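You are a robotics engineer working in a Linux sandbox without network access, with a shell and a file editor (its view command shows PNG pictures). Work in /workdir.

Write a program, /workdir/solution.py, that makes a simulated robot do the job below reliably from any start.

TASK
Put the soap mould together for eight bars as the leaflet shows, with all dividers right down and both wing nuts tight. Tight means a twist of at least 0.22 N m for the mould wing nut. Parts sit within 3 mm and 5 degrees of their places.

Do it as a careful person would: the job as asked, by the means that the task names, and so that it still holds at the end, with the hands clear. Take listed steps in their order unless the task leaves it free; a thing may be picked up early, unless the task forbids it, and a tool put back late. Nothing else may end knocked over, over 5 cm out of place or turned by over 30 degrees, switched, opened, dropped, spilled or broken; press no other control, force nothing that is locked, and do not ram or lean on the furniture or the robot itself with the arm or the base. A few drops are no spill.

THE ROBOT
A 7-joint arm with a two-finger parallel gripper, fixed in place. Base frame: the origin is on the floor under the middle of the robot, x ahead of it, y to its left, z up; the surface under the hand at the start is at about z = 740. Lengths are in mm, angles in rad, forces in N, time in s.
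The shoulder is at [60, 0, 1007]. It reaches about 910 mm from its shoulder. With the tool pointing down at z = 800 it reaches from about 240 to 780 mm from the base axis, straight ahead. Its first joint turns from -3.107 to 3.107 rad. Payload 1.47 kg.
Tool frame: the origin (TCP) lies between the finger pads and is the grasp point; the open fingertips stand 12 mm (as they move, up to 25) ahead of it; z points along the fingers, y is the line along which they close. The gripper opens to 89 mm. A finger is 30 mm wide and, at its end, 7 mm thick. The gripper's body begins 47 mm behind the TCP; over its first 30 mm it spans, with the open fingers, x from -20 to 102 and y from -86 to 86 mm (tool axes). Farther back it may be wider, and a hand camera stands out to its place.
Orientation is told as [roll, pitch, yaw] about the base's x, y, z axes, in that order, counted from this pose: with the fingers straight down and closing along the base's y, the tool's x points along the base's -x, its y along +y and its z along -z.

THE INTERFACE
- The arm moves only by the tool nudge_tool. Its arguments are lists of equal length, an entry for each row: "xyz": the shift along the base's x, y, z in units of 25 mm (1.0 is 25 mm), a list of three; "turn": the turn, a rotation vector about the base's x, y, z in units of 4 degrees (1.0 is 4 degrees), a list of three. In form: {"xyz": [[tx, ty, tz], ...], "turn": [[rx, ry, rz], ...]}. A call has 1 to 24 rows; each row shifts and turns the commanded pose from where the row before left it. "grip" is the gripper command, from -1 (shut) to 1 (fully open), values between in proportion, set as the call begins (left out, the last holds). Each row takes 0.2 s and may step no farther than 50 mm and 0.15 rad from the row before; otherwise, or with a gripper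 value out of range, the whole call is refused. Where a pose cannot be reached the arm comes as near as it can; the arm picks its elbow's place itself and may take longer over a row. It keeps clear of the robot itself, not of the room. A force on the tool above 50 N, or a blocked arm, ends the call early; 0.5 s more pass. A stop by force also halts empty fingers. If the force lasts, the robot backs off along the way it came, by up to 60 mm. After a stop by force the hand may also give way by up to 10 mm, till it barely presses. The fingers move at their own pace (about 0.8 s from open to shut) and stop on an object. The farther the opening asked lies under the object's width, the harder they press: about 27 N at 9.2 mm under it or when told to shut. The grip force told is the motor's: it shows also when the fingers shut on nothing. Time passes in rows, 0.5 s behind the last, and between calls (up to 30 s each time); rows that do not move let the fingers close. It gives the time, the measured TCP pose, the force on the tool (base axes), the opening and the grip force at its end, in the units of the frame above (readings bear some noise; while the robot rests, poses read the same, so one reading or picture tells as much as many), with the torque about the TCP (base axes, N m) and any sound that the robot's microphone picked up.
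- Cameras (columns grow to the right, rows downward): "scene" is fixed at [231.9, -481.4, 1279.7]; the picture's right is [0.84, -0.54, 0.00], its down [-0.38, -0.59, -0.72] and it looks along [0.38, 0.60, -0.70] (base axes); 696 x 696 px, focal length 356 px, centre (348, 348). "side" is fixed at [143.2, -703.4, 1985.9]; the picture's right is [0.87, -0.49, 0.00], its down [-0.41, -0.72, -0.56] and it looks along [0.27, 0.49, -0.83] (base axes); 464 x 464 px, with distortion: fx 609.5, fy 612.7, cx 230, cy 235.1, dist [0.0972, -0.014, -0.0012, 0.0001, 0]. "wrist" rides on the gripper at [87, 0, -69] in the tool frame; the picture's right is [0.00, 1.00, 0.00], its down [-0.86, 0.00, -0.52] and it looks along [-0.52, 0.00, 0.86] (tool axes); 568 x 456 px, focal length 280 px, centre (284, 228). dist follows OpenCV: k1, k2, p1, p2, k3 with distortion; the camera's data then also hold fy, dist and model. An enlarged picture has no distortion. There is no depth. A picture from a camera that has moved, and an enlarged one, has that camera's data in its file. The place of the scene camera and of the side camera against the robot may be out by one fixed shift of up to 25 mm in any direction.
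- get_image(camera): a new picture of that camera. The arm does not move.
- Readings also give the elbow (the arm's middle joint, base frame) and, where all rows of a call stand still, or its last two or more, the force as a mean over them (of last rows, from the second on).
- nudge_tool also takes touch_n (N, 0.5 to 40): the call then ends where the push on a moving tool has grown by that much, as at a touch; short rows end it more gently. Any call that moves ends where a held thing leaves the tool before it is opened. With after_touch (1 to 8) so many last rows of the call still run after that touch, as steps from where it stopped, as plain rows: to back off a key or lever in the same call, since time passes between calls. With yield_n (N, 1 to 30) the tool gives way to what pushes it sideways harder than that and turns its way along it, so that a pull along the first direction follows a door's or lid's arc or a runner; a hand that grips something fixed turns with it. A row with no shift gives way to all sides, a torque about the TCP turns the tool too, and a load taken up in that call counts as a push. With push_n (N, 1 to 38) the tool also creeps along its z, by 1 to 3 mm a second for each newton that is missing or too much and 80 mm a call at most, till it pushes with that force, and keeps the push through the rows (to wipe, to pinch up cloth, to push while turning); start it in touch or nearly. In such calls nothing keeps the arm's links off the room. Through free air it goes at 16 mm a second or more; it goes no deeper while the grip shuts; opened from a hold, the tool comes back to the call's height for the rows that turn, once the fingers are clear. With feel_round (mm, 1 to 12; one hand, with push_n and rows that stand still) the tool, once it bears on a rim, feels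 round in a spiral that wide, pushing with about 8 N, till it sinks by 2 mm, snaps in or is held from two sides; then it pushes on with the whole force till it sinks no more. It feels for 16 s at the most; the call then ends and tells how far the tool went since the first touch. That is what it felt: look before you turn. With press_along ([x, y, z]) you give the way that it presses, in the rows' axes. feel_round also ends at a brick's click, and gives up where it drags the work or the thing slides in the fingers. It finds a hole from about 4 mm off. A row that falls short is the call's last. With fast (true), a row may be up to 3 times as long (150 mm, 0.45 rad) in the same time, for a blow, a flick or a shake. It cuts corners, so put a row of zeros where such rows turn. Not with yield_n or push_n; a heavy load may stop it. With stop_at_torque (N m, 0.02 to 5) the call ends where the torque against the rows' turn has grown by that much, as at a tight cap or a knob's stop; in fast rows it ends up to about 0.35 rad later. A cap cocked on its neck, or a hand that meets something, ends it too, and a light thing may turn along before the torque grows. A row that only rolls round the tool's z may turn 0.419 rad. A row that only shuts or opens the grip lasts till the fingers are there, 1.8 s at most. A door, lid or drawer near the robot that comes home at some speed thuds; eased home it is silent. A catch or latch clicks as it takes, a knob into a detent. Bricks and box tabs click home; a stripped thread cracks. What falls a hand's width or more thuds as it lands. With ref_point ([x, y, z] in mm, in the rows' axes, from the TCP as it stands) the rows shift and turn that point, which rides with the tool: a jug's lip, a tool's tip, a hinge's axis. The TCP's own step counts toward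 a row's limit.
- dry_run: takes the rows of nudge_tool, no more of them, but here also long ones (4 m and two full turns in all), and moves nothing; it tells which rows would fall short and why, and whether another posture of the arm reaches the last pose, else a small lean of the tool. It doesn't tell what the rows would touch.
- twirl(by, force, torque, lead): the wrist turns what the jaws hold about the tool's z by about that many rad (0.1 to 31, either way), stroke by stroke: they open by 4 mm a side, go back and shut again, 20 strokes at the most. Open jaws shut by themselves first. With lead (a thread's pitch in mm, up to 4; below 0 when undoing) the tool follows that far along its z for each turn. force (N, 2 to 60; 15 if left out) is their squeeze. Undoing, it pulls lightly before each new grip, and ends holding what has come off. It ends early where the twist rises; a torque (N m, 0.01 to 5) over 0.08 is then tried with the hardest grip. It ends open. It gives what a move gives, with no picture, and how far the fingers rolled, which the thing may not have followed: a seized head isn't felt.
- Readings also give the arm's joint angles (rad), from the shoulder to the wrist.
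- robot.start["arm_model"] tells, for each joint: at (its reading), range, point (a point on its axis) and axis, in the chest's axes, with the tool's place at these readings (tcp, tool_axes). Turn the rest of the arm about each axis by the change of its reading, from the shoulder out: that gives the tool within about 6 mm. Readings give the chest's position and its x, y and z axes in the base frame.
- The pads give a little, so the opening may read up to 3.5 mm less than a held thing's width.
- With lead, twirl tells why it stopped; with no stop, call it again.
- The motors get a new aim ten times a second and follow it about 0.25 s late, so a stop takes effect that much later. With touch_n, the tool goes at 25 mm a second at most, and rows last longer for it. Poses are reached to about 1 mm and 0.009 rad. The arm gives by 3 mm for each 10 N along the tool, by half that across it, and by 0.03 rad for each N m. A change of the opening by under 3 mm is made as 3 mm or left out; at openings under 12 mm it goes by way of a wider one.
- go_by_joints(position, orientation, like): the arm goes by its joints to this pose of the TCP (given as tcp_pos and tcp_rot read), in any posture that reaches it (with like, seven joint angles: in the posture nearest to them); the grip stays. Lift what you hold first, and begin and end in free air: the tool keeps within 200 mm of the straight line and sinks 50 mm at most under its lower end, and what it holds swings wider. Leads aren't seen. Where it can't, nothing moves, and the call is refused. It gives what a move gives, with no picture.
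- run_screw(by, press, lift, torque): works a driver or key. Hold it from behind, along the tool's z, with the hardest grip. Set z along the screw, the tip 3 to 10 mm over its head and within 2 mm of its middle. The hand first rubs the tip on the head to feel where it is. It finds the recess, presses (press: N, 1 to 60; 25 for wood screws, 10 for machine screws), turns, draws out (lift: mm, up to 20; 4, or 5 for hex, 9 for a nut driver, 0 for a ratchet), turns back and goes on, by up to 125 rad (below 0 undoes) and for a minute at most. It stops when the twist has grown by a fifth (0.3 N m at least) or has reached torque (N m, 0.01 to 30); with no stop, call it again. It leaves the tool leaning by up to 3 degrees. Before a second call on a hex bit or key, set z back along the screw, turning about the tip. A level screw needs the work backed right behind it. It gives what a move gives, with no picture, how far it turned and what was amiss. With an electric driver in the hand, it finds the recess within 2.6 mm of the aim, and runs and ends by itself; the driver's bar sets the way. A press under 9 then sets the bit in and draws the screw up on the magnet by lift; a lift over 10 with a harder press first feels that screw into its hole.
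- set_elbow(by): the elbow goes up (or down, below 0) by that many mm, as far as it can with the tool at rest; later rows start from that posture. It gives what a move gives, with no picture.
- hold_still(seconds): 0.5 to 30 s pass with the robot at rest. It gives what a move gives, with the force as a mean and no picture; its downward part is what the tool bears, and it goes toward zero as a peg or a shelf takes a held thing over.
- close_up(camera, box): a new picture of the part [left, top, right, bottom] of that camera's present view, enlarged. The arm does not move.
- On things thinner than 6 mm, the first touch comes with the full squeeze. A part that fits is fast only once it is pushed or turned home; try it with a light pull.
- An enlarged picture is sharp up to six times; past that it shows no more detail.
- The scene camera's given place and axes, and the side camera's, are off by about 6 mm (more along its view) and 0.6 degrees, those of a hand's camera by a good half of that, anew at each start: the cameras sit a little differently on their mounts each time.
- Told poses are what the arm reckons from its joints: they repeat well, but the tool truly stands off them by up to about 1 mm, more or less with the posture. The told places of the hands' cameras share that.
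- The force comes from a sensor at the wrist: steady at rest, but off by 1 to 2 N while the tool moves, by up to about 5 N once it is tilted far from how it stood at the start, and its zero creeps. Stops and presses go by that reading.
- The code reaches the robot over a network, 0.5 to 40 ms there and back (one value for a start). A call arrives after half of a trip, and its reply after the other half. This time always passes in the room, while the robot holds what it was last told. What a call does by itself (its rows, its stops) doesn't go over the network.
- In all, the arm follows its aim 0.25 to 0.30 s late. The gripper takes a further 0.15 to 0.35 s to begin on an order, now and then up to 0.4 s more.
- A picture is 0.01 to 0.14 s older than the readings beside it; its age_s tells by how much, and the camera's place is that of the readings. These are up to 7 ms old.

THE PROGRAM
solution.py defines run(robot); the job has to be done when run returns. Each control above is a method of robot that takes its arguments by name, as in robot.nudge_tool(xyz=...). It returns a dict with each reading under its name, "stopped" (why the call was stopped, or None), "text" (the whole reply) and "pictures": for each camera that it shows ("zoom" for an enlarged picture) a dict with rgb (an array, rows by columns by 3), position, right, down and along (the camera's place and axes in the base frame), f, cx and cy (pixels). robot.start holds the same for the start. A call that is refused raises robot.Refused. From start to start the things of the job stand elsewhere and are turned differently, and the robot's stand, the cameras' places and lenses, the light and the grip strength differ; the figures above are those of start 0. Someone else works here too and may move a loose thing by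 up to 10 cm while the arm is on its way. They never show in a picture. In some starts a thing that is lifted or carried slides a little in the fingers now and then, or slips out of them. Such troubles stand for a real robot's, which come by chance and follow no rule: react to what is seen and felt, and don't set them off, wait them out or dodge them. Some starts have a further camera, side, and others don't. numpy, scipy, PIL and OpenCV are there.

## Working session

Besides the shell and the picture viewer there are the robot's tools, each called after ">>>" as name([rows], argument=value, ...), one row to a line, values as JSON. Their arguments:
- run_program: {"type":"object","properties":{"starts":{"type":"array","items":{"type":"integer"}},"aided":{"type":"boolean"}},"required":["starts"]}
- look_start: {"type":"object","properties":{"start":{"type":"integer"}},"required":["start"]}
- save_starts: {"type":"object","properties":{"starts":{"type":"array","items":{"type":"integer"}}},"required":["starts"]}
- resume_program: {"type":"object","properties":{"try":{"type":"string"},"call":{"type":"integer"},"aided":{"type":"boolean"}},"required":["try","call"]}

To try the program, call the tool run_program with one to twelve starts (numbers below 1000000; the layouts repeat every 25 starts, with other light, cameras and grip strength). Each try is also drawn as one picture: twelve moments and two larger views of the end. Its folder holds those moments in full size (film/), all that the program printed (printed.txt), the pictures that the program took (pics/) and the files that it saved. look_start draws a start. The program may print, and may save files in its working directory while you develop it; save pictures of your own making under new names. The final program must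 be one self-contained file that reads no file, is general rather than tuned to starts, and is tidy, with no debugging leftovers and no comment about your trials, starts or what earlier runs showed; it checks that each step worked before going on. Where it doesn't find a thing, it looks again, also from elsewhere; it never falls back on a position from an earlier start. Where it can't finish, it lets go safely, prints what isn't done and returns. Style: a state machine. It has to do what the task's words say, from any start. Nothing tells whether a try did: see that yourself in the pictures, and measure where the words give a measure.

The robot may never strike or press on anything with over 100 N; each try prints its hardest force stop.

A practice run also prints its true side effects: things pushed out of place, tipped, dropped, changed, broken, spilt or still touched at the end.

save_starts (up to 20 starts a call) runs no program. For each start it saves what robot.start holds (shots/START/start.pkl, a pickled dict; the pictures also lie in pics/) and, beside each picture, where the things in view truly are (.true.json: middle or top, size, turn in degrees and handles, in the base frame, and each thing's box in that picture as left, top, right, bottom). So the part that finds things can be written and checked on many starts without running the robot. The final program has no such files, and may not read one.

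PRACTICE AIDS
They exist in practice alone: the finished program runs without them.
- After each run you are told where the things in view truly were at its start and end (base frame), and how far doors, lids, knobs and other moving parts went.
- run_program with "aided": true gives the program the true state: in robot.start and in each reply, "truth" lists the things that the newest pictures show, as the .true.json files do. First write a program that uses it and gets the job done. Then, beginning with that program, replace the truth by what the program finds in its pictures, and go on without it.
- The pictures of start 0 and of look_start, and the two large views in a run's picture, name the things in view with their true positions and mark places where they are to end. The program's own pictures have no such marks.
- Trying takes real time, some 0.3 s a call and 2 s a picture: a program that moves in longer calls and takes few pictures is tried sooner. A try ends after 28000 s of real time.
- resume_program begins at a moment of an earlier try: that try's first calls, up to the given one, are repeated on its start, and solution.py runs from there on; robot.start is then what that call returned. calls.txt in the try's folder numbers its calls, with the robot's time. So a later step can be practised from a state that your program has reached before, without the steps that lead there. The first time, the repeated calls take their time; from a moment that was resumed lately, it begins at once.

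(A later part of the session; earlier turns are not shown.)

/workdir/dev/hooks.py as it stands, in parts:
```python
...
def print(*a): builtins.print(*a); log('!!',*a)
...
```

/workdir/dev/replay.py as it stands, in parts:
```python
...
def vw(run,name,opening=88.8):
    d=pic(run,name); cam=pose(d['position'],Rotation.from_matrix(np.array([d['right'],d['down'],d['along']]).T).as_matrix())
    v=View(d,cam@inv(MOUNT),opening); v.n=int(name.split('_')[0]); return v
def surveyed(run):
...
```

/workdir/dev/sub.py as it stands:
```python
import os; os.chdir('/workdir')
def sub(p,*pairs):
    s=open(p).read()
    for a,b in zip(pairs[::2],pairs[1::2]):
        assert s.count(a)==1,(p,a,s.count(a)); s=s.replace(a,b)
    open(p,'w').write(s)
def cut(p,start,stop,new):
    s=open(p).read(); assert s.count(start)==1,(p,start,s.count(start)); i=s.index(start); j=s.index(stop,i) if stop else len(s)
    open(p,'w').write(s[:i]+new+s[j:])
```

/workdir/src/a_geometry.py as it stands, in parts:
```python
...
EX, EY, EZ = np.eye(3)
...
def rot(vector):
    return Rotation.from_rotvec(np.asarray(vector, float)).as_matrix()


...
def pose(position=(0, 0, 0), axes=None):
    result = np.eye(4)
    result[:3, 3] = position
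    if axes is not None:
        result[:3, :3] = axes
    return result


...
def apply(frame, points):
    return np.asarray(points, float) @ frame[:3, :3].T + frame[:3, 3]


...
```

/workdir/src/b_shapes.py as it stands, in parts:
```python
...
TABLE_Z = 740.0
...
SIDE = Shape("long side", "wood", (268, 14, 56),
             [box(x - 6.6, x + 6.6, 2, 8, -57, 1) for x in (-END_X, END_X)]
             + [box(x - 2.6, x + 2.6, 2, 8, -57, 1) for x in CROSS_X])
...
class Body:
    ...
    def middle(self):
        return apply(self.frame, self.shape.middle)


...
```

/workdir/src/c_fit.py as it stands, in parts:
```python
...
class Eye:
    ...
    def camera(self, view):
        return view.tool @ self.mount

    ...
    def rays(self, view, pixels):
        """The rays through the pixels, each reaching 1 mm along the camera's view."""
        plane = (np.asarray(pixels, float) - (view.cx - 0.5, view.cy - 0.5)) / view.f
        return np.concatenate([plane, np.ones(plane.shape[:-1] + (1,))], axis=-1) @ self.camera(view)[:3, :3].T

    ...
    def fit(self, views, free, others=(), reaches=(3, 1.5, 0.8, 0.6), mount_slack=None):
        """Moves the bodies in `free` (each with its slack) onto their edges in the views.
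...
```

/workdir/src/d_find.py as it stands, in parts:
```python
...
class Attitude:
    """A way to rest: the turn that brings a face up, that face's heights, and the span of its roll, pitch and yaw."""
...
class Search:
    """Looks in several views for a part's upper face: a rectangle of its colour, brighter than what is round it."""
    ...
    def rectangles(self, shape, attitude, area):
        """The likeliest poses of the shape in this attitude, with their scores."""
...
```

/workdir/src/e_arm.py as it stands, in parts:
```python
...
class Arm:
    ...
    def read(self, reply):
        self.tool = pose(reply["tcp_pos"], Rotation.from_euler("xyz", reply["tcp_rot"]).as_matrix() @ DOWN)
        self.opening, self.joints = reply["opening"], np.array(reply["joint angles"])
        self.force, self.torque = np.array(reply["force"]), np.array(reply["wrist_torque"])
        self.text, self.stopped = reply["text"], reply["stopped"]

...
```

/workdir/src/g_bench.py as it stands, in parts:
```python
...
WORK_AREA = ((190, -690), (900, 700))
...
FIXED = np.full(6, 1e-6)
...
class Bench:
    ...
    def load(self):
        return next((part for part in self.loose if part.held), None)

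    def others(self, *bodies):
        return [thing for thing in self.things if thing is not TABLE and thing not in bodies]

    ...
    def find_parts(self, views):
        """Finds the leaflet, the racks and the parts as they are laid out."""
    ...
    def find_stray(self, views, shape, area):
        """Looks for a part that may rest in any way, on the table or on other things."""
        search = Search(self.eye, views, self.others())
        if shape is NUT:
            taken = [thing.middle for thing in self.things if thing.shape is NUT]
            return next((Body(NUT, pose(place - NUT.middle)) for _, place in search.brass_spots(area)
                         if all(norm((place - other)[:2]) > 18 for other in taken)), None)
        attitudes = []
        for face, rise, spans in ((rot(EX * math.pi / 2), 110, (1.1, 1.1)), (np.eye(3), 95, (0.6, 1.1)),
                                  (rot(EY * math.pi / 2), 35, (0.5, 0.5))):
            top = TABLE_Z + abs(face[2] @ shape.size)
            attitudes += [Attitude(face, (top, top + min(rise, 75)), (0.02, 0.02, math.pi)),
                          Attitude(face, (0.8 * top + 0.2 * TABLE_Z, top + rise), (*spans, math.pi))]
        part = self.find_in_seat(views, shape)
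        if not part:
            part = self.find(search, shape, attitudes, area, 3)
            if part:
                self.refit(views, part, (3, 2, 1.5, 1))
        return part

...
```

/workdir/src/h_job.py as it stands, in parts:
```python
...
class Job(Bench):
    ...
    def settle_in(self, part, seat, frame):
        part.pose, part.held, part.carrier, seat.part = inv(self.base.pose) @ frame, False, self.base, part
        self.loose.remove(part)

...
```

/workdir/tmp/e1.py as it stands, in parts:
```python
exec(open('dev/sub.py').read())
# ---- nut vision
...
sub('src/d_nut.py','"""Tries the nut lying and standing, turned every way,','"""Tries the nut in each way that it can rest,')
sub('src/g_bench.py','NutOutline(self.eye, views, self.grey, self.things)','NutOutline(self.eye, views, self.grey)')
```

```bash
cd /workdir; cat mont.py | head -30; python3 - <<'E'
import json,glob,os
for run,lo,hi in (('067_start305',255,330),):
    for f in sorted(glob.glob(f'runs/{run}/pics/*_wrist.json')):
        n=int(os.path.basename(f).split('_')[0])
        if lo<=n<=hi:
            d=json.load(open(f)); print(n,{k:(v if not isinstance(v,list) else [round(x,2) for x in v]) for k,v in d.items() if k in('position','along','t','time','age_s')})
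E
cat runs/067_start305/pics/260_wrist.json; ls runs/067_start305/film; ls runs/067_start309/pics | grep png | sort -n | tr '\n' ' '
```

```text
import sys, cv2, numpy as np
def montage(files, out, cols=3, w=None):
    ims=[cv2.imread(f) for f in files]
    if w: ims=[cv2.resize(i,(w,int(i.shape[0]*w/i.shape[1])),interpolation=cv2.INTER_AREA) for i in ims]
    H=max(i.shape[0] for i in ims); W=max(i.shape[1] for i in ims)
    rows=(len(ims)+cols-1)//cols
    M=np.zeros((H*rows,W*cols,3),np.uint8)
    for k,i in enumerate(ims):
        M[k//cols*H:k//cols*H+i.shape[0], k%cols*W:k%cols*W+i.shape[1]]=i
    cv2.imwrite(out,M)
if __name__=='__main__':
    montage(sys.argv[4:], sys.argv[1], int(sys.argv[2]), int(sys.argv[3]) or None)
260 {'position': [306.8, -241.1, 1093.3], 'along': [-0.11, 0.1, -0.99], 'age_s': 0.047}
264 {'position': [352.7, -258.1, 1093.1], 'along': [0.0, -0.0, -1.0], 'age_s': 0.025}
268 {'position': [447.1, -126.2, 1092.7], 'along': [-0.0, -0.0, -1.0], 'age_s': 0.051}
271 {'position': [401.8, -54.1, 1092.4], 'along': [-0.15, 0.02, -0.99], 'age_s': 0.039}
276 {'position': [354.3, -377.9, 1173.1], 'along': [0.01, -0.01, -1.0], 'age_s': 0.033}
279 {'position': [581.1, -353.3, 1172.9], 'along': [0.0, -0.0, -1.0], 'age_s': 0.026}
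282 {'position': [442.0, -118.4, 1172.9], 'along': [0.0, -0.0, -1.0], 'age_s': 0.025}
285 {'position': [689.7, -1.7, 1172.3], 'along': [0.0, -0.0, -1.0], 'age_s': 0.041}
288 {'position': [443.2, 114.7, 1172.7], 'along': [-0.0, 0.0, -1.0], 'age_s': 0.029}
293 {'position': [583.0, 351.0, 1173.3], 'along': [0.0, -0.0, -1.0], 'age_s': 0.028}
297 {'position': [356.6, 376.6, 1172.2], 'along': [0.0, 0.0, -1.0], 'age_s': 0.041}
303 {'position': [398.3, -433.3, 1172.5], 'along': [-0.0, -0.0, -1.0], 'age_s': 0.046}
306 {'position': [391.5, -224.4, 1172.8], 'along': [0.0, -0.0, -1.0], 'age_s': 0.03}
310 {'position': [662.5, -185.6, 1172.4], 'along': [0.0, -0.0, -1.0], 'age_s': 0.047}
313 {'position': [460.3, -1.2, 1172.3], 'along': [-0.0, -0.0, -1.0], 'age_s': 0.03}
316 {'position': [662.2, 182.6, 1172.6], 'along': [0.0, -0.0, -1.0], 'age_s': 0.032}
319 {'position': [392.1, 222.2, 1172.9], 'along': [0.0, -0.01, -1.0], 'age_s': 0.041}
323 {'position': [399.8, 431.6, 1172.4], 'along': [-0.0, -0.0, -1.0], 'age_s': 0.024}
328 {'position': [513.3, -61.6, 1093.0], 'along': [0.0, -0.0, -1.0], 'age_s': 0.054}
{"position": [306.8, -241.1, 1093.3], "right": [-0.6995, -0.7145, 0.0047], "down": [-0.7058, 0.6919, 0.1525], "along": [-0.1122, 0.1034, -0.9883], "f": 280.3, "cx": 284.0, "cy": 228.0, "age_s": 0.047}00_0s.png
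01_23s.png
02_75s.png
03_98s.png
04_128s.png
05_188s.png
06_255s.png
07_357s.png
08_444s.png
09_556s.png
10_793s.png
11_869s.png
000_scene.png 000_side.png 000_wrist.png 007_wrist.png 011_wrist.png 014_wrist.png 018_wrist.png 021_wrist.png 027_wrist.png 032_wrist.png 036_wrist.png 041_wrist.png 043_wrist.png 051_wrist.png 059_wrist.png 061_wrist.png 063_wrist.png 066_wrist.png 081_wrist.png 111_wrist.png 118_wrist.png 121_wrist.png 123_wrist.png 131_wrist.png 149_wrist.png 156_wrist.png 158_wrist.png 161_wrist.png 163_wrist.png 170_wrist.png 175_wrist.png 183_wrist.png 201_wrist.png 208_wrist.png 214_wrist.png 217_wrist.png 219_wrist.png 221_wrist.png 228_wrist.png 233_wrist.png 237_wrist.png 255_wrist.png 260_wrist.png 267_wrist.png 269_wrist.png 271_wrist.png 272_wrist.png 279_wrist.png 303_wrist.png 308_wrist.png 314_wrist.png 316_wrist.png 318_wrist.png 320_wrist.png 321_wrist.png 329_wrist.png 333_wrist.png 337_wrist.png 354_wrist.png 359_wrist.png 365_wrist.png 367_wrist.png 369_wrist.png 370_wrist.png 377_wrist.png 382_wrist.png 386_wrist.png 403_wrist.png 407_wrist.png 421_wrist.png 424_wrist.png 427_wrist.png 430_wrist.png 437_wrist.png 442_wrist.png 444_wrist.png 446_wrist.png 448_wrist.png 450_wrist.png 463_wrist.png 466_wrist.png 472_wrist.png 479_wrist.png 481_wrist.png 483_wrist.png 485_wrist.png 487_wrist.png 489_wrist.png 491_wrist.png 492_wrist.png 499_wrist.png 503_wrist.png 508_wrist.png 524_wrist.png 529_wrist.png 535_wrist.png 537_wrist.png 539_wrist.png 540_wrist.png 542_wrist.png 554_wrist.png 561_wrist.png 576_wrist.png 579_wrist.png 584_wrist.png 590_wrist.png 592_wrist.png 593_wrist.png 595_wrist.png 609_zoom.png 614_zoom.png 627_zoom.png 638_wrist.png 642_wrist.png 646_wrist.png 650_wrist.png 653_wrist.png 657_wrist.png 661_wrist.png 664_wrist.png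 667_wrist.png 671_wrist.png 676_wrist.png 682_wrist.png 685_wrist.png 688_wrist.png 692_wrist.png 695_wrist.png 699_wrist.png 704_wrist.png 709_zoom.png 712_zoom.png 722_zoom.png 727_zoom.png 736_zoom.png 740_zoom.png 758_wrist.png 759_zoom.png 850_wrist.png 854_wrist.png 857_wrist.png 860_wrist.png 863_wrist.png 866_wrist.png 869_wrist.png 872_wrist.png 875_wrist.png 878_wrist.png 883_wrist.png 887_wrist.png 892_wrist.png 896_wrist.png 899_wrist.png 902_wrist.png 905_wrist.png 908_wrist.png 911_wrist.png 915_wrist.png 918_wrist.png 921_wrist.png 924_wrist.png 928_wrist.png 932_wrist.png 936_wrist.png 939_wrist.png 943_wrist.png 947_wrist.png 951_wrist.png 957_wrist.png 960_wrist.png 964_wrist.png 967_wrist.png 970_wrist.png 973_wrist.png 976_wrist.png 980_wrist.png 983_wrist.png 987_wrist.png 991_wrist.png 995_wrist.png 999_wrist.png 1002_wrist.png 1005_wrist.png 1009_wrist.png 1012_wrist.png 1015_wrist.png 1021_wrist.png 1024_wrist.png 1028_wrist.png 1031_wrist.png 1034_wrist.png 1039_wrist.png 1042_wrist.png 1046_wrist.png 1049_wrist.png 1052_wrist.png 1056_wrist.png 1060_wrist.png 1063_wrist.png 1066_wrist.png 1069_wrist.png 1072_wrist.png 1076_wrist.png 1080_wrist.png 1086_wrist.png 1089_wrist.png 1092_wrist.png 1096_wrist.png 1099_wrist.png 1102_wrist.png 1107_wrist.png 
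```

```bash
cd /workdir; P=runs/067_start305/pics; python3 mont.py tmp/m305.png 4 400 $(for n in 202 204 206 208 210 222 225 231 237 239 241 260 264 268 271 282; do echo $P/${n}_wrist.png; done); P=runs/067_start309/pics; python3 mont.py tmp/m309.png 4 400 $P/609_zoom.png $P/614_zoom.png $P/627_zoom.png $P/638_wrist.png $P/642_wrist.png $P/646_wrist.png $P/650_wrist.png $P/653_wrist.png; python3 - <<'E'
import json,glob,os
for run,lo,hi in (('067_start309',590,655),('067_start305',195,260)):
    for f in sorted(glob.glob(f'/workdir/runs/{run}/pics/*.json')):
        n=int(os.path.basename(f).split('_')[0])
        if lo<=n<=hi:
            d=json.load(open(f)); print(n,{k:(v if not isinstance(v,list) else [round(x,2) for x in v]) for k,v in d.items() if k in('position','along','t','time','age_s')})
E
grep -n -B8 -A22 "close_up" runs/067_start309/calls.txt | head -90 | cut -d- -f2- | tr '\n' ';'
```

```text
590 {'position': [562.8, 179.6, 981.2], 'along': [0.03, -0.51, -0.86], 'age_s': 0.049}
592 {'position': [562.3, 180.0, 960.2], 'along': [0.04, -0.52, -0.86], 'age_s': 0.029}
593 {'position': [562.4, 180.1, 959.8], 'along': [0.03, -0.52, -0.86], 'age_s': 0.032}
595 {'position': [561.6, 179.8, 931.7], 'along': [0.03, -0.52, -0.86], 'age_s': 0.042}
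609 {'position': [349.3, -428.9, 939.2], 'along': [-0.17, 0.26, -0.95], 'age_s': 0.037}
614 {'position': [213.6, -344.0, 869.3], 'along': [0.54, -0.16, -0.82], 'age_s': 0.021}
627 {'position': [214.6, -344.1, 860.5], 'along': [0.54, -0.16, -0.83], 'age_s': 0.017}
638 {'position': [232.7, -376.6, 1089.9], 'along': [-0.03, 0.07, -1.0], 'age_s': 0.03}
642 {'position': [285.8, -478.1, 1089.8], 'along': [-0.0, 0.0, -1.0], 'age_s': 0.037}
646 {'position': [428.3, -403.2, 1090.2], 'along': [0.0, 0.0, -1.0], 'age_s': 0.027}
650 {'position': [364.5, -276.8, 1089.9], 'along': [0.0, 0.0, -1.0], 'age_s': 0.024}
653 {'position': [355.4, -379.6, 1170.2], 'along': [0.0, 0.0, -1.0], 'age_s': 0.024}
197 {'position': [412.4, 495.9, 837.4], 'along': [-0.45, -0.73, -0.51], 'age_s': 0.054}
202 {'position': [399.2, 473.6, 812.8], 'along': [-0.44, -0.74, -0.51], 'age_s': 0.035}
204 {'position': [409.2, 463.5, 1043.1], 'along': [-0.27, -0.21, -0.94], 'age_s': 0.023}
206 {'position': [351.8, 463.5, 1069.8], 'along': [0.41, 0.1, -0.91], 'age_s': 0.043}
208 {'position': [362.0, 497.0, 1068.7], 'along': [0.5, 0.1, -0.86], 'age_s': 0.024}
210 {'position': [361.5, 497.1, 1021.3], 'along': [0.5, 0.1, -0.86], 'age_s': 0.036}
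222 {'position': [448.7, 448.0, 1200.4], 'along': [0.0, -0.0, -1.0], 'age_s': 0.034}
225 {'position': [333.3, 527.1, 1200.6], 'along': [-0.0, -0.01, -1.0], 'age_s': 0.05}
231 {'position': [436.5, 326.7, 881.7], 'along': [-0.19, 0.98, -0.02], 'age_s': 0.023}
237 {'position': [427.5, 372.6, 877.0], 'along': [-0.19, 0.98, -0.02], 'age_s': 0.026}
239 {'position': [351.8, 178.8, 950.8], 'along': [-0.12, 0.98, -0.16], 'age_s': 0.023}
241 {'position': [434.8, -3.2, 1017.9], 'along': [0.1, 0.69, -0.71], 'age_s': 0.047}
260 {'position': [306.8, -241.1, 1093.3], 'along': [-0.11, 0.1, -0.99], 'age_s': 0.047}
549 862.6 s nudge_tool;550 863.8 s nudge_tool;551 865.6 s nudge_tool;552 866.8 s nudge_tool;553 872.4 s nudge_tool;554 875.1 s nudge_tool;555 876.0 s set_elbow;556 876.8 s nudge_tool;557:557 876.8 s close_up;558 883.0 s nudge_tool;559 883.9 s set_elbow;560 884.8 s nudge_tool;561:561 884.9 s close_up;562 887.0 s nudge_tool;563 888.0 s nudge_tool;564 888.9 s set_elbow;565 889.7 s nudge_tool;566 891.6 s nudge_tool;567 892.4 s nudge_tool;568 893.2 s nudge_tool;569 894.0 s nudge_tool;570 896.1 s nudge_tool;571 896.9 s nudge_tool;572 898.6 s nudge_tool;573 900.4 s nudge_tool;574:574 900.4 s close_up;575 904.3 s nudge_tool;576 905.4 s hold_still;577 906.1 s nudge_tool;578 907.3 s nudge_tool;579 909.3 s nudge_tool;580 911.3 s nudge_tool;581 914.5 s nudge_tool;582 915.4 s set_elbow;583 916.1 s nudge_tool;584 916.9 s nudge_tool;585 916.9 s get_image;586 918.6 s nudge_tool;587 919.6 s set_elbow;588 920.4 s nudge_tool;589 920.5 s get_image;590 922.3 s nudge_tool;591 923.2 s set_elbow;592 924.0 s nudge_tool;593 924.0 s get_image;594 925.7 s nudge_tool;595 926.7 s set_elbow;596 927.5 s nudge_tool;-;646 995.2 s set_elbow;647 996.8 s nudge_tool;648 997.5 s nudge_tool;649 997.6 s get_image;650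 1002.4 s nudge_tool;651 1008.0 s nudge_tool;652 1008.8 s nudge_tool;653 1009.5 s nudge_tool;654:654 1009.6 s close_up;655 1016.0 s nudge_tool;656 1017.1 s nudge_tool;657:657 1017.1 s close_up;658 1018.9 s nudge_tool;659 1019.9 s nudge_tool;660 1020.7 s nudge_tool;661 1022.7 s nudge_tool;662 1023.4 s nudge_tool;663 1025.5 s nudge_tool;664 1026.3 s nudge_tool;665 1027.5 s nudge_tool;666 1029.3 s nudge_tool;667:667 1029.3 s close_up;668 1036.2 s nudge_tool;669 1040.2 s nudge_tool;670 1041.5 s nudge_tool;671:671 1041.6 s close_up;672 1042.8 s nudge_tool;673 1045.8 s nudge_tool;674 1046.9 s nudge_tool;675 1048.5 s nudge_tool;676 1049.9 s nudge_tool;677 1054.1 s nudge_tool;678 1054.9 s set_elbow;679 1055.7 s nudge_tool;680:680 1055.7 s close_up;681 1058.8 s nudge_tool;682 1059.7 s set_elbow;683 1060.6 s nudge_tool;684:684 1060.7 s close_up;685 1063.8 s nudge_tool;686 1064.8 s nudge_tool;
```

View /workdir/tmp/m305.png

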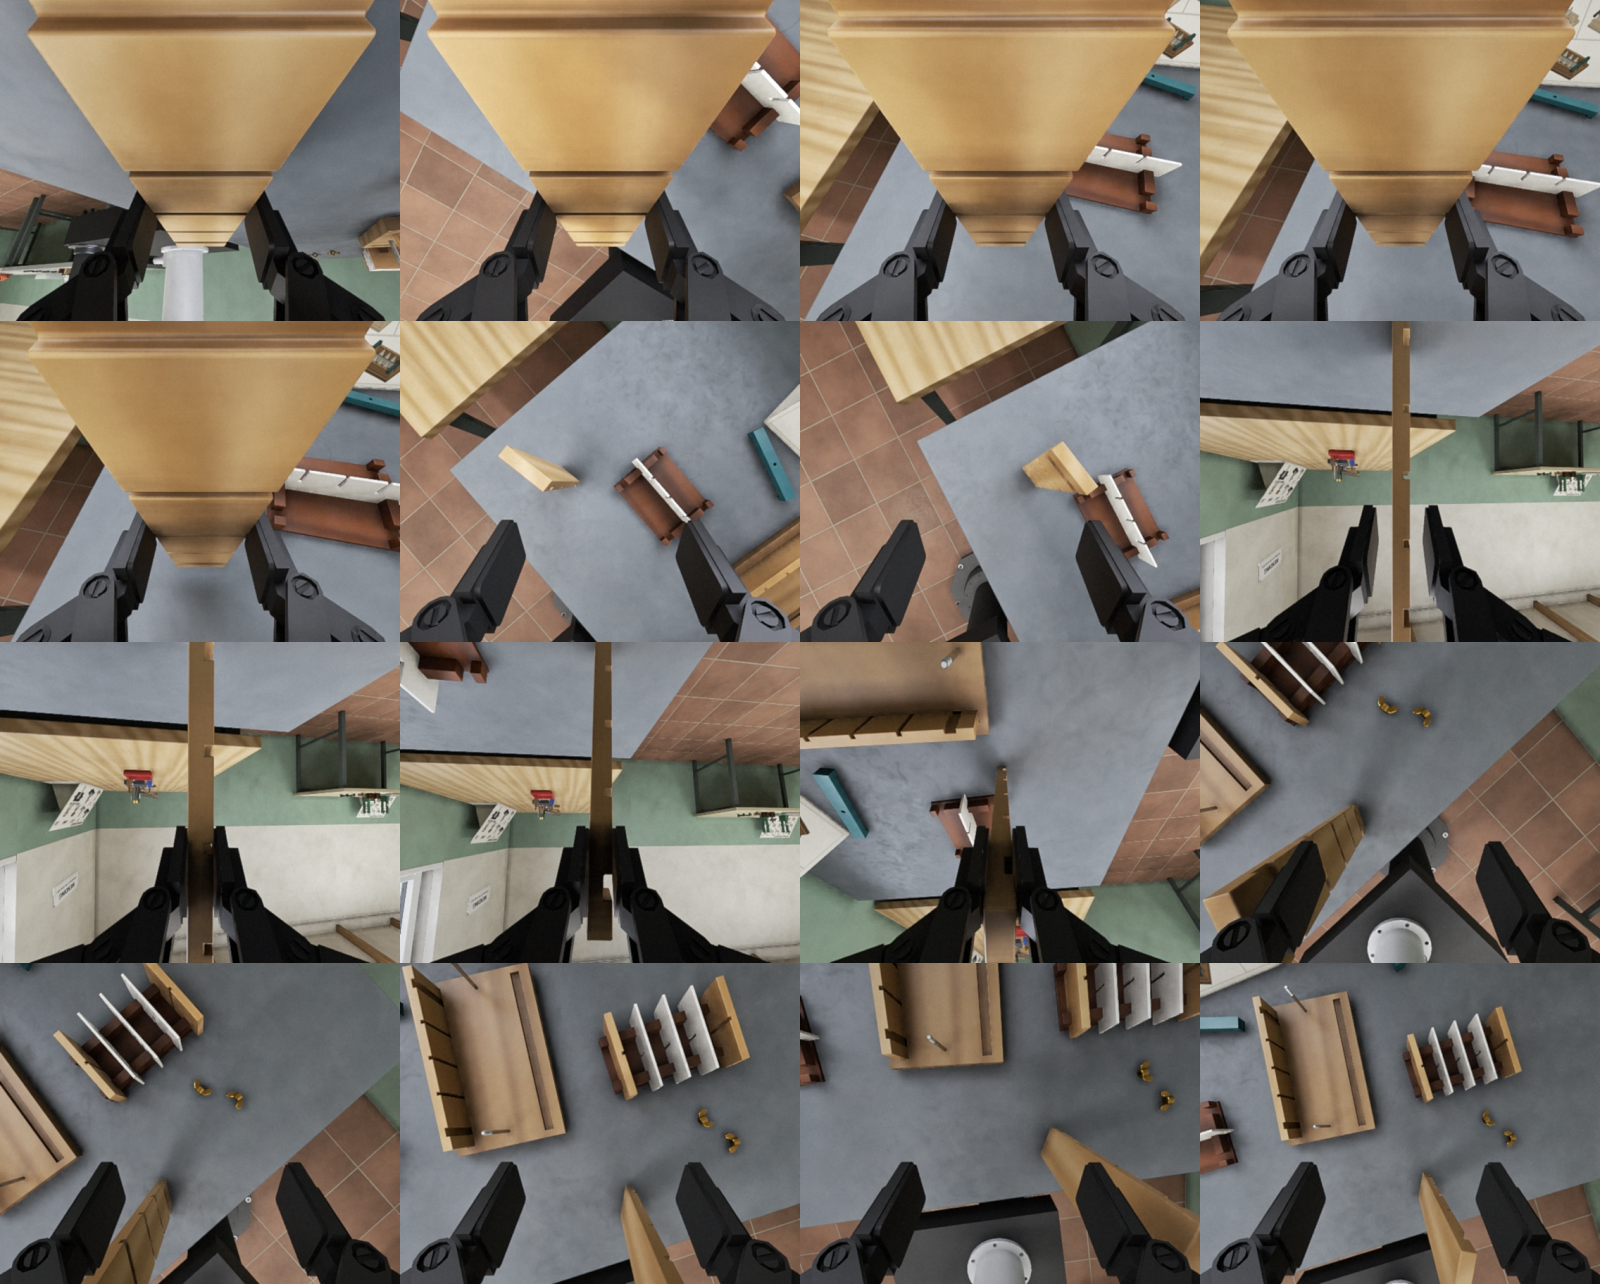

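View /workdir/tmp/m309.png

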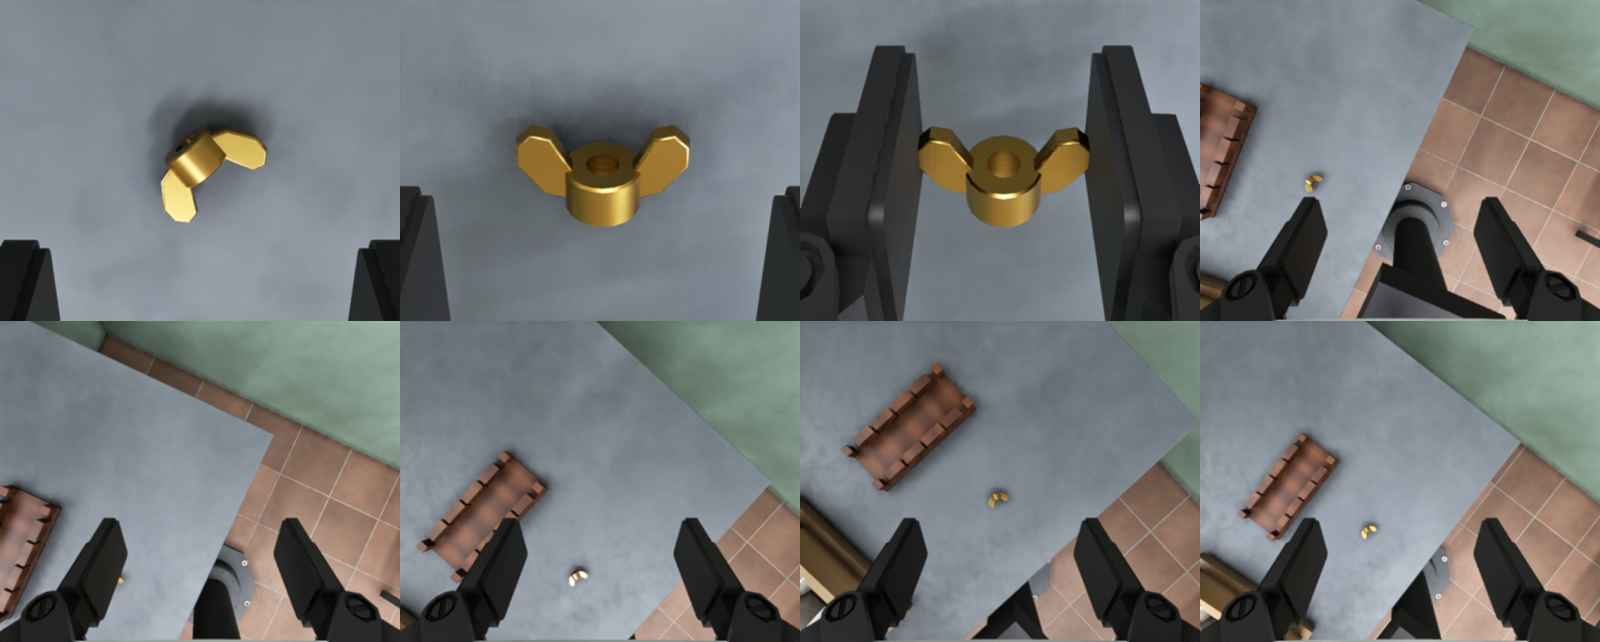

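```bash
cd /workdir; cp -r src src_bak13; sed -n 1,80p src/d_find.py; sed -n 125,185p src/d_find.py; cat dev/replay.py; cat mk; cat dev/x0.py | head -80
```

```text
# ---------------------------------------------------------------- finding things on the table

HALF_TURN = spin(EZ * math.pi)


def outline_mask(eye, view, frame, solids, grow=0):
    """The pixels that the boxes cover."""
    mask = np.zeros((view.height, view.width), np.uint8)
    to_camera = inv(eye.camera(view)) @ frame
    for solid in grown(solids, grow):
        points = apply(to_camera, corners(solid))
        if points[:, 2].max() > 10:
            points[:, 2] = np.maximum(points[:, 2], 10)
            cv2.fillConvexPoly(mask, cv2.convexHull(np.int32(np.round(view.pixels(points)))), 1)
    return mask > 0


def skin(solids, spacing=16.0):
    """Points over the faces of the boxes."""
    points = []
    for low, high in solids:
        grid = np.array(list(itertools.product(*(np.linspace(a, b, math.ceil((b - a) / spacing) + 1)
                                                 for a, b in zip(low, high)))))
        points.append(grid[np.any((grid == low) | (grid == high), axis=1)])
    return np.concatenate(points)


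def hand_skin(opening):
    return skin(np.r_[finger_boxes(opening), HAND_BOXES[:5]])


def table_grid(area):
    """A table of points, 3 mm apart, over an area of the table."""
    (x0, y0), (x1, y1) = area
    return np.float32(np.moveaxis(np.mgrid[x0:x1:3, y0:y1:3, TABLE_Z:TABLE_Z + 1], 0, -1)[:, :, 0])


class Relief:
    """The height of the known things over a grid on the table."""
    CELL, ORIGIN, CELLS = 3.0, np.array([0.0, -900.0]), (400, 600)

    def __init__(self, bodies, grow=0.0):
        self.heights = np.full(self.CELLS, TABLE_Z)
        for body in bodies:
            for solid in grown(body.shape.hull, grow):
                low, high = np.sort(self.cell_of(apply(body.frame, corners(solid))), axis=0)[[0, -1]]
                window = tuple(slice(first, last + 1) for first, last in zip(low, high))
                places = self.ORIGIN + self.CELL * np.moveaxis(np.mgrid[window], 0, -1)
                above = np.dstack([places, np.full(places.shape[:2], 2000)])
                tops = 2000 - first_hit(above, -EZ, body.frame, solid[None])
                self.heights[window] = np.maximum(self.heights[window], tops)

    def cell_of(self, points):
        return np.clip(np.int32((points[..., :2] - self.ORIGIN) / self.CELL + 0.5), 0, np.subtract(self.CELLS, 1))

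    def under(self, points):
        cells = self.cell_of(points)
        return self.heights[cells[..., 0], cells[..., 1]]


@dataclass
class Attitude:
    """A way to rest: the turn that brings a face up, that face's heights, and the span of its roll, pitch and yaw."""
    face: np.ndarray
    heights: tuple
    spans: tuple = (0.0, 0.0, math.pi)


class Search:
    """Looks in several views for a part's upper face: a rectangle of its colour, brighter than what is round it."""

    def __init__(self, eye, views, known):
        self.eye, self.views, self.known = eye, views, []
        self.random = np.random.default_rng(len(known))
        hands = [outline_mask(eye, view, view.tool, np.r_[finger_boxes(view.opening), HAND_BOXES[:1]], 3)
                 for view in views]
        self.depths = [np.where(hand, 0, 3000).astype(np.float32) for hand in hands]
        self.covers = [np.full(depth.shape, "", "U5") for depth in self.depths]
        self.add(*known)

            (inside, outside), shown = np.split(values, 2, axis=1), np.logical_and(*np.split(shown, 2, axis=1))
            step = np.clip(5 * (inside[..., 0] - outside[..., 0]), -0.5, 1)
            total = total + shown * (inside[..., 1] * (0.6 * step + 0.3) + 0.4 * inside[..., 2] - 0.3)
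            count = count + shown
        face = points[:, :len(rim)]
        back = face - 0.8 * size[2] * axes[:, None, :, 2]
        sunk = np.maximum(ramp(self.relief.under(back) - back[..., 2], 3, 9).mean(axis=1),
                          ramp(self.relief.under(face) - face[..., 2], -5, -2)[:, :12].mean(axis=1) * (size[2] > 10))
        return (total / count) @ np.r_[np.full(12, 0.7 / 12), np.full(4, 0.3 / 4)] - 0.5 * sunk

    def rectangles(self, shape, attitude, area):
        """The likeliest poses of the shape in this attitude, with their scores."""
        layers, random = list(self.layers(shape.colour)), self.random
        size = np.abs(attitude.face @ shape.size)
        spans = np.array(attitude.spans)
        places = np.float32(random.uniform(np.r_[area[0], attitude.heights[0]], np.r_[area[1], attitude.heights[1]],
                                           (600, 600, 3)))
        odds = (self.presence(layers, places, 0.5) ** 4).ravel() + 1e-9
        centres = places.reshape(-1, 3)[random.choice(odds.size, 20000, p=odds / odds.sum(dtype=float))]
        angles = random.uniform(-spans, spans, centres.shape) * random.random((len(centres), 1)) ** (1, 1, 0)
        for blur, count in ((5, 400), (5, 300), (4, 300), (4, 200), (3, 200), (3, 100), (2, 100), (2, 100), (1.5, 40)):
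            axes = Rotation.from_euler("xyz", angles).as_matrix()
            scores = self.scores(layers, size, centres, axes, blur)
            order = np.argsort(-scores)
            niches = np.round(np.c_[centres / (4 * blur), wrap(angles[:, 2], math.pi) / 0.15])[order]
            best = order[np.sort(np.unique(niches, axis=0, return_index=True)[1])[:count]]
            results = [(scores[k], pose(centres[k], axes[k])) for k in best]
            parents = np.repeat(best, 4000 // len(best))
            stride = blur * random.random((len(parents), 1)) * (np.diff(parents, prepend=-1) == 0)[:, None]
            moves = random.normal(size=(len(parents), 3)) * stride * (4, 1, 2)
            centres = centres[parents] + np.einsum("nij,nj->ni", axes[parents], moves)
            centres[:, 2] = np.clip(centres[:, 2], *attitude.heights)
            angles = angles[parents] + random.normal(size=(len(parents), 3)) * stride * (5, 4, 2) / size[[1, 0, 0]]
            angles[:, :2] = np.clip(angles[:, :2], -spans[:2], spans[:2])
        to_shape = shift(z=-size[2] / 2) @ pose(axes=attitude.face) @ shift(*-shape.middle)
        return [(score, frame @ to_shape) for score, frame in results]

    def leaflet(self, area):
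        """The pose of the leaflet, from the straight edge along which it stands on the table; None if none is seen."""
        places = table_grid(area)
        white = np.uint8(self.presence(self.layers(LEAFLET.colour), places) > 0.45)
        patches = cv2.findContours(white, cv2.RETR_EXTERNAL, cv2.CHAIN_APPROX_SIMPLE)[0]
        if max(map(cv2.contourArea, patches), default=0) < 1000:
            return None
        paper = cv2.fillConvexPoly(0 * white, cv2.convexHull(max(patches, key=cv2.contourArea)), 1) > 0
        fronts = {}
        for yaw in np.arange(-40, 41, 2) * DEG:
            depths = places[paper] @ rot(EZ * yaw)[:, 0]
            fronts[yaw] = places[paper][depths < depths.min() + 14]
        yaw = max(fronts, key=lambda angle: len(fronts[angle]))
        return flat_pose(*fronts[yaw].mean(axis=0), yaw - math.pi / 2) @ shift(y=-8) @ spin(EX * LEAFLET_SLOPE)

    def brass_spots(self, area):
        """Places where the views agree on brass that lies on top of the known things, the surest first."""
        places = table_grid(area)
        places[..., 2] = self.relief.under(places) + NUT.middle[2]
        amount = cv2.GaussianBlur(np.float32(self.presence(self.layers("brass"), places)), (0, 0), 2.5)
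        peaks = (amount == ndimage.maximum_filter(amount, 15)) & (amount > 0.05)
        return sorted(zip(amount[peaks], places[peaks]), key=lambda spot: -spot[0])


exec(open('/workdir/dev/ckload.py').read())
import json
from PIL import Image
def pic(run,name):
    d=json.load(open('/workdir/runs/%s/pics/%s.json'%(run,name))); d['rgb']=np.array(Image.open('/workdir/runs/%s/pics/%s.png'%(run,name)).convert('RGB')); return d
MOUNT=pose((87,0,-69),Rotation.from_matrix(np.array([[0,1,0],[-math.cos(CAMERA_TILT),0,-math.sin(CAMERA_TILT)],[-math.sin(CAMERA_TILT),0,math.cos(CAMERA_TILT)]]).T).as_matrix())
def vw(run,name,opening=88.8):
    d=pic(run,name); cam=pose(d['position'],Rotation.from_matrix(np.array([d['right'],d['down'],d['along']]).T).as_matrix())
    v=View(d,cam@inv(MOUNT),opening); v.n=int(name.split('_')[0]); return v
def surveyed(run):
    global log
    names=sorted((os.path.basename(f)[:-4] for f in glob.glob('/workdir/runs/%s/pics/*_wrist.png'%run)),key=lambda n:int(n.split('_')[0]))
    j=ck('060_start24/ck_*_choose.pkl'); j.eye.mount=MOUNT.copy()
    for k,v in vars(j.eye).items():
        if k!='mount' and isinstance(v,np.ndarray) and v.shape==(4,4): setattr(j.eye,k,MOUNT.copy())
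    j.base,j.fixtures,j.loose,j.seats=None,[TABLE],[],mould_seats()
    V=[vw(run,n) for n in names[1:10]]; shut=vw(run,names[10],0)
    old=log; log=lambda *a: None
    j.base=Body(BASE,j.find_base(V[:7])); j.arm.grip=lambda *a: None; j.arm.look=lambda: shut
    ok=j.calibrate(V); log=old
    return j,V[:7],ok
#!/bin/sh
cd /workdir; cat src/[a-y]_*.py dev/hooks.py "$@" > solution.py; python3 -m py_compile solution.py
```

```bash
cd /workdir; sed -n 1,146p src/b_shapes.py; grep -n "def best_fit" -A22 src/c_fit.py; grep -n "class Match" -A40 src/c_fit.py
```

```text
# ---------------------------------------------------------------- shapes of the parts

class Shape:
    """A board with box-shaped cut-outs: its solid boxes and points along its outer edges."""

    def __init__(self, name, colour, size, cuts=(), extras=(), top=0.0):
        self.name, self.colour, self.size = name, colour, np.array(size, float)
        length, width, height = size
        self.bounds = box(-length / 2, length / 2, -width / 2, width / 2, top - height, top)
        self.solids = [self.bounds]
        for cut in cuts:
            self.solids = [rest for solid in self.solids for rest in self._without(solid, cut)]
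        self._sample_edges()
        self.middle = self.bounds.mean(axis=0)
        self.solids = np.array(self.solids + list(extras))
        self.hull = np.array([self.bounds] + list(extras))

    @staticmethod
    def _without(solid, cut):
        if np.any(cut[0] >= solid[1]) or np.any(cut[1] <= solid[0]):
            return [solid]
        pieces, core = [], solid.copy()
        for axis, end in itertools.product((2, 1, 0), (0, 1)):
            if core[0, axis] < cut[end, axis] < core[1, axis]:
                piece = core.copy()
                piece[1 - end, axis] = core[end, axis] = cut[end, axis]
                pieces.append(piece)
        return pieces

    def _filled(self, point):
        return any(np.all(point > solid[0]) and np.all(point < solid[1]) for solid in self.solids)

    def _sample_edges(self):
        """Edge points with their direction, the normals of both faces and the length they stand for."""
        marks = [np.unique([solid[:, axis] for solid in self.solids]) for axis in range(3)]
        samples = []
        for along, first, second in ((0, 1, 2), (1, 2, 0), (2, 0, 1)):
            way, one, two = np.eye(3)[[along, first, second]]
            for p, q in itertools.product(marks[first], marks[second]):
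                for start, stop in zip(marks[along], marks[along][1:]):
                    middle = way * (start + stop) / 2 + one * p + two * q
                    filled = [(a, b) for a in (-1, 1) for b in (-1, 1)
                              if self._filled(middle + 0.01 * (a * one + b * two))]
                    if len(filled) != 1 or stop - start < 3:
                        continue
                    span = stop - start - 2.4
                    count = max(3, int(span / 3))
                    for offset in (np.arange(count) + 0.5) / count - 0.5:
                        samples.append((middle + way * span * offset, way,
                                        -filled[0][0] * one, -filled[0][1] * two))
        self.points, self.ways, self.face_a, self.face_b = map(np.array, zip(*samples))

    def add_hole(self, radius):
        """Adds the rim of a round hole in the middle of the top face."""
        angles = np.linspace(0, 2 * math.pi, 20, endpoint=False)
        out = np.c_[np.cos(angles), np.sin(angles), 0 * angles]
        self.points = np.r_[self.points, radius * out]
        self.ways = np.r_[self.ways, np.cross(EZ, out)]
        self.face_a = np.r_[self.face_a, np.tile(EZ, (len(out), 1))]
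        self.face_b = np.r_[self.face_b, -out]
        return self


TABLE_Z = 740.0
BASE_HEIGHT = 21.0
GROOVE_Y, GROOVE_DEPTH = 67.0, 6.0
WALL_HEIGHT = 50.0
END_X = 107.8
CROSS_X = (-52.0, 0.0, 52.0)
STUD_X, STUD_HEIGHT = 122.0, 72.0
BAR_THICKNESS = 12.0

BASE = Shape("base", "dull wood", (292, 184, BASE_HEIGHT),
             [box(-134.6, 134.6, y - 7.6, y + 7.6, -GROOVE_DEPTH, 1) for y in (-GROOVE_Y, GROOVE_Y)],
             [box(x - 3, x + 3, -3, 3, 0, STUD_HEIGHT) for x in (-STUD_X, STUD_X)])
SIDE = Shape("long side", "wood", (268, 14, 56),
             [box(x - 6.6, x + 6.6, 2, 8, -57, 1) for x in (-END_X, END_X)]
             + [box(x - 2.6, x + 2.6, 2, 8, -57, 1) for x in CROSS_X])
END = Shape("short end", "wood", (129, 12, 50), [box(-2.6, 2.6, 2, 7, -51, 1)])
LONG_DIVIDER = Shape("long divider", "white", (210, 4, 50),
                     [box(x - 2.6, x + 2.6, -3, 3, -25.5, 1) for x in CROSS_X])
CROSS_DIVIDER = Shape("cross divider", "white", (129, 4, 50), [box(-2.6, 2.6, -3, 3, -51, -24.5)])
BAR = Shape("clamp bar", "teal", (172, 24, 20),
            [box(-75, 75, -13, 13, -21, -BAR_THICKNESS)]).add_hole(3.9)
HUB_RADIUS, HUB_HEIGHT, WING_SPAN, TIP_HEIGHT = 7.8, 9.5, 34.0, 13.2
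NUT = Shape("wing nut", "brass", (WING_SPAN, 2 * HUB_RADIUS, 18.6), top=18.6)
WING_OUTLINE = ((6, 2.4), (12.1, 4.1), (17, 11), (17, 15.4), (14, 18.6), (10.2, 17.6), (5.8, 9.6))
NUT_PIECES = [np.array([(HUB_RADIUS * math.cos(a), HUB_RADIUS * math.sin(a), z)
                        for a in np.arange(0, 360, 15) * DEG for z in (0, HUB_HEIGHT)])] + [
    np.array([(side * x, y, z) for x, z in WING_OUTLINE for y in (-1.4, 1.4)]) for side in (-1, 1)]
LEAFLET = Shape("leaflet", "printed white", (430, 10, 10), extras=[box(-215, 215, 0, 305, -30, 0)])
LEAFLET_SLOPE = 62 * DEG
RACK_FLOOR, PEG_HEIGHT = 6.0, 16.0
LONG_RACK = Shape("rack", "red", (180, 140, RACK_FLOOR), extras=[
    box(x - 9, x + 9, -72, 72, 0, PEG_HEIGHT) for x in (-77.5, 77.5)])
SHORT_RACK = Shape("rack", "red", (100, 212, RACK_FLOOR), extras=[
    box(x - 9, x + 9, -109, 109, 0, PEG_HEIGHT) for x in (-38.5, 38.5)])
WIDE_SLOTS = {LONG_RACK: (77.0, 50.0, 15.0), SHORT_RACK: (38.0, 88.0, 12.8)}  # x, y and width
DIVIDERS = (LONG_DIVIDER, CROSS_DIVIDER)


def turned_over(shape, axis, angle=math.pi):
    """A turn of the shape about an axis through its middle."""
    return shift(*shape.middle) @ spin(axis * angle) @ shift(*-shape.middle)


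def symmetries(shape):
    """The turns that leave a board looking the same."""
    return np.eye(4), turned_over(shape, EY if shape in (SIDE, END) else EZ)


@dataclass(eq=False)
class Body:
    """A thing and its pose: in the room, on the body that carries it, or in the tool frame while it is held."""
    shape: Shape
    pose: np.ndarray
    held: bool = False
    carrier: "Body" = None

    @property
    def frame(self):
        return self.carrier.frame @ self.pose if self.carrier else self.pose

    @property
    def middle(self):
        return apply(self.frame, self.shape.middle)


def fingertip_reach(opening):
    """How far the fingertips stand ahead of the TCP; the fingers swing on links."""
    return math.sqrt(55 ** 2 - (opening / 2 - 9.5) ** 2) - 30.0


def finger_boxes(opening):
    """Fingers and their links in the tool frame."""
    tip, half = fingertip_reach(opening), opening / 2
    pieces = ((15.5, 7, 0, 39), (9, 13, 9, 39), (15, 19, 39, 52), (13, 35, 50, 62), (13, 51, 59, 95))
    return np.array([box(-x, x, side * half, side * (half + y), tip - z0, tip - z1)
                     for side in (-1, 1) for x, y, z0, z1 in pieces])


HAND_BOXES = np.array([box(-25, 25, -52, 52, -90, -47), box(-37, 37, -52, 52, -150, -90),
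                       box(-56, -30, -16, 16, -117, -80), box(37, 80, -6, 6, -125, -90),
                       box(74, 108, -15, 15, -97, -64), box(-42, 42, -52, 52, -300, -150)])


275:    def best_fit(self, views, body, starts, freedom, others, reaches):
276-        """Fits the body from each of several poses and leaves it at the one that matches best."""
277-        trials = []
278-        for start in starts:
279-            body.pose = start
280-            trials.append((self.fit(views, {body: freedom}, others, reaches)[body], body.pose))
281-        match, body.pose = max(trials, key=lambda trial: trial[0].merit)
282-        return match
283-
284-
107:class Match:
108-    """How many of a body's edge points were in sight and how many were found; `ends` counts the crosswise ones."""
109-    seen: int = 0
110-    found: float = 0.0
111-    ends: float = 0.0
112-
113-    @property
114-    def share(self):
115-        return self.found / max(self.seen, 1)
116-
117-    @property
118-    def merit(self):
119-        return 2 * self.found - self.seen + 2 * self.ends
120-
121-    @property
122-    def convincing(self):
123-        return self.seen > 15 and self.share > 0.7
124-
125-    @property
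126-    def doubtful(self):
127-        return self.seen > 40 and self.share < 0.56
128-
129-    @property
130-    def belied(self):
131-        return self.seen > 40 and self.share < 0.35
132-
133-
134-class Eye:
135-    """The wrist camera: fits the edges of known shapes to its pictures."""
136-
137-    def __init__(self, picture, tool):
138-        axes = np.array([picture["right"], picture["down"], picture["along"]], float).T
139-        self.mount = inv(tool) @ pose(picture["position"], Rotation.from_matrix(axes).as_matrix())
140-
141-    def camera(self, view):
142-        return view.tool @ self.mount
143-
144-    def project(self, view, points):
145-        return view.pixels(apply(inv(self.camera(view)), points))
146-
147-    def rays(self, view, pixels):
```

```bash
cd /workdir; python3 - <<'E'
exec(open('dev/sub.py').read())
sub('src/d_find.py','''    """A way to rest: the turn that brings a face up, that face's heights, and the span of its roll, pitch and yaw."""
    face: np.ndarray
    heights: tuple
    spans: tuple = (0.0, 0.0, math.pi)
''','''    """A way to rest: the turn that brings a face up, that face's heights, and the span of its roll, pitch and yaw.

    For a board on end, whose top may be too near to the camera to be in view, a broad face is given a `tilt`.
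    """
    face: np.ndarray
    heights: tuple
    spans: tuple = (0.0, 0.0, math.pi)
    tilt: float = 0.0
''','''Rotation.from_euler("xyz", angles).as_matrix()''','''Rotation.from_euler("xyz", angles + EY * attitude.tilt).as_matrix()''')
sub('src/g_bench.py','''        attitudes = []
        for face, rise, spans in ((rot(EX * math.pi / 2), 110, (1.1, 1.1)), (np.eye(3), 95, (0.6, 1.1)),
''','''        broad = rot(EX * math.pi / 2)
        attitudes = [Attitude(broad, (TABLE_Z + shape.size[0] / 2,) * 2, (0.02, 0.02, math.pi), math.pi / 2)]
        for face, rise, spans in ((broad, 110, (1.1, 1.1)), (np.eye(3), 95, (0.6, 1.1)),
''')
E
cat dev/ckload.py; cat > dev/t30.py <<'E'
exec(open('/workdir/dev/replay.py').read())
run='067_start305'
j,V,ok=surveyed(run); builtins.print(ok)
old=log; log=lambda *a: None
j.find_parts(V)
sides=[p for p in j.loose if p.shape is SIDE]
j.loose.remove(sides[0]); s=[s for s in j.seats if s.shape is SIDE and apply(j.base.pose,s.pose[:3,3])[1]>40][0]; j.settle_in(sides[1],s,j.base.pose@s.pose)
for names,area in (((260,264,268,271),((120,-380),(580,80))),((276,279,282,285,288,293,297),WORK_AREA),((303,306,310,313,316,319,323),WORK_AREA)):
    views=[vw(run,'%d_wrist'%n) for n in names]
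    t=time.time(); p=j.find_stray(views,SIDE,np.array(area))
    builtins.print(names,p and (p.middle.round(1),p.pose[:3,:3].round(2).tolist(),j.eye.fit(views,{p:FIXED},j.things,(1,))[p]),time.time()-t)
    S=Search(j.eye,views,j.others())
    R=S.rectangles(SIDE,Attitude(rot(EX*math.pi/2),(874,874),(0.02,0.02,math.pi),math.pi/2),np.array(area))
    for sc,f in R[:3]: builtins.print('   ',round(sc,2),apply(f,SIDE.middle).round(0),f[:3,1].round(2))
v=vw('067_start309','653_wrist')
for px in ((455,176),(290,325)):
    r=j.eye.rays(v,np.array([px],float))[0]; c=j.eye.camera(v)[:3,3]; builtins.print(c+r*(740-c[2])/r[2])
E
python3 dev/t30.py
```

```text
# load a checkpoint offline
import glob,os,types,sys
os.chdir('/workdir/tmp')
exec(''.join(open(f).read() for f in sorted(glob.glob('/workdir/src/[a-y]_*.py')))+open('/workdir/dev/hooks.py').read())
os.chdir('/workdir')
def ck(path):
    u=Un(open(glob.glob('/workdir/runs/'+path)[0],'rb')); u.robot=None; j=u.load(); j.arm.__dict__.setdefault('out_of_reach',[]); j.__dict__.setdefault('rests_used',[]); return j
def views_of(run,idx):
    P=pickle.load(open('/workdir/runs/%s/views.pkl'%run,'rb')); out=[]
    for i in idx:
        v=View.__new__(View); v.__dict__.update(P[i]); v._keys={}; v.rgb=np.float32(cv2.imdecode(P[i]['png'],1)); out.append(v)
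    return out
def regather(run,c,idx,verbose=True):
    global log
    j=ck('%s/ck_%d_search.pkl'%(run,c)); j.misses=[]; V=views_of(run,idx); place=j.scene if j.scene is not None else np.array([500,0,0])
    old=log
    if verbose: log=lambda *a: builtins.print(' '.join(map(str,a))[:110]) if a[0].strip().split()[0] in('rect','best') else None
    before=list(j.loose)+j.placed; t=time.time(); j.gather(V,(place[:2]-230,place[:2]+230) if j.scene is not None else WORK_AREA); log=old
    builtins.print('==>',run,c,'%.0fs'%(time.time()-t),[(ab(p.shape),desc(p.frame),p in j.placed) for p in j.loose+j.placed if p not in before],'lacking',[ab(s) for s in j.lacking()])
    return j,V
sys.path.insert(0,'/workdir')
from pk import mont
def wire(j,V,bodies,k=2,half=110,cols=4):
    ims=[]
    for v in V:
        im=cv2.resize(np.clip(v.rgb,0,255).astype(np.uint8),None,fx=k,fy=k,interpolation=cv2.INTER_CUBIC)
        for b,col in zip(bodies,((255,0,0),(0,0,255),(0,255,0))):
            c=(j.eye.project(v,apply(b.frame,corners(b.shape.bounds)))+.5)*k-.5
            for a in range(8):
                for m in (1,2,4):
                    if not a&m: cv2.line(im,tuple(np.int32(c[a]*8)),tuple(np.int32(c[a|m]*8)),col,1,cv2.LINE_AA,3)
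        u=np.int32(j.eye.project(v,bodies[0].middle)*k); h=half*k
        ims.append(np.pad(im,((3*h,3*h),(3*h,3*h),(0,0)))[u[1]+2*h:u[1]+4*h,u[0]+2*h:u[0]+4*h])
    mont(ims,'/workdir/tmp/a.png',cols,[str(v.n) for v in V])
def P(*a): return pose(a[:3],Rotation.from_euler('xyz',a[3:],degrees=True).as_matrix())
True
(260, 264, 268, 271) None 12.152585744857788
    0.45 [ 300. -129.  874.] [ 0.48  0.88 -0.  ]
    0.45 [ 300. -130.  874.] [ 0.47  0.88 -0.  ]
    0.42 [ 306. -117.  874.] [-0.42 -0.91 -0.01]
(276, 279, 282, 285, 288, 293, 297) None 15.250417947769165
    0.46 [ 304. -117.  874.] [-0.46 -0.89 -0.  ]
    0.46 [ 304. -116.  874.] [-0.48 -0.88  0.01]
    0.44 [ 291. -130.  874.] [0.5  0.86 0.  ]
(303, 306, 310, 313, 316, 319, 323) None 14.349502325057983
    0.41 [ 304. -118.  874.] [-0.4  -0.92  0.01]
    0.41 [ 305. -118.  874.] [-0.42 -0.91  0.01]
    0.4 [ 304. -116.  874.] [-0.41 -0.91  0.01]
[ 201.22 -601.08  740.  ]
[ 259.74 -268.03  740.  ]
```

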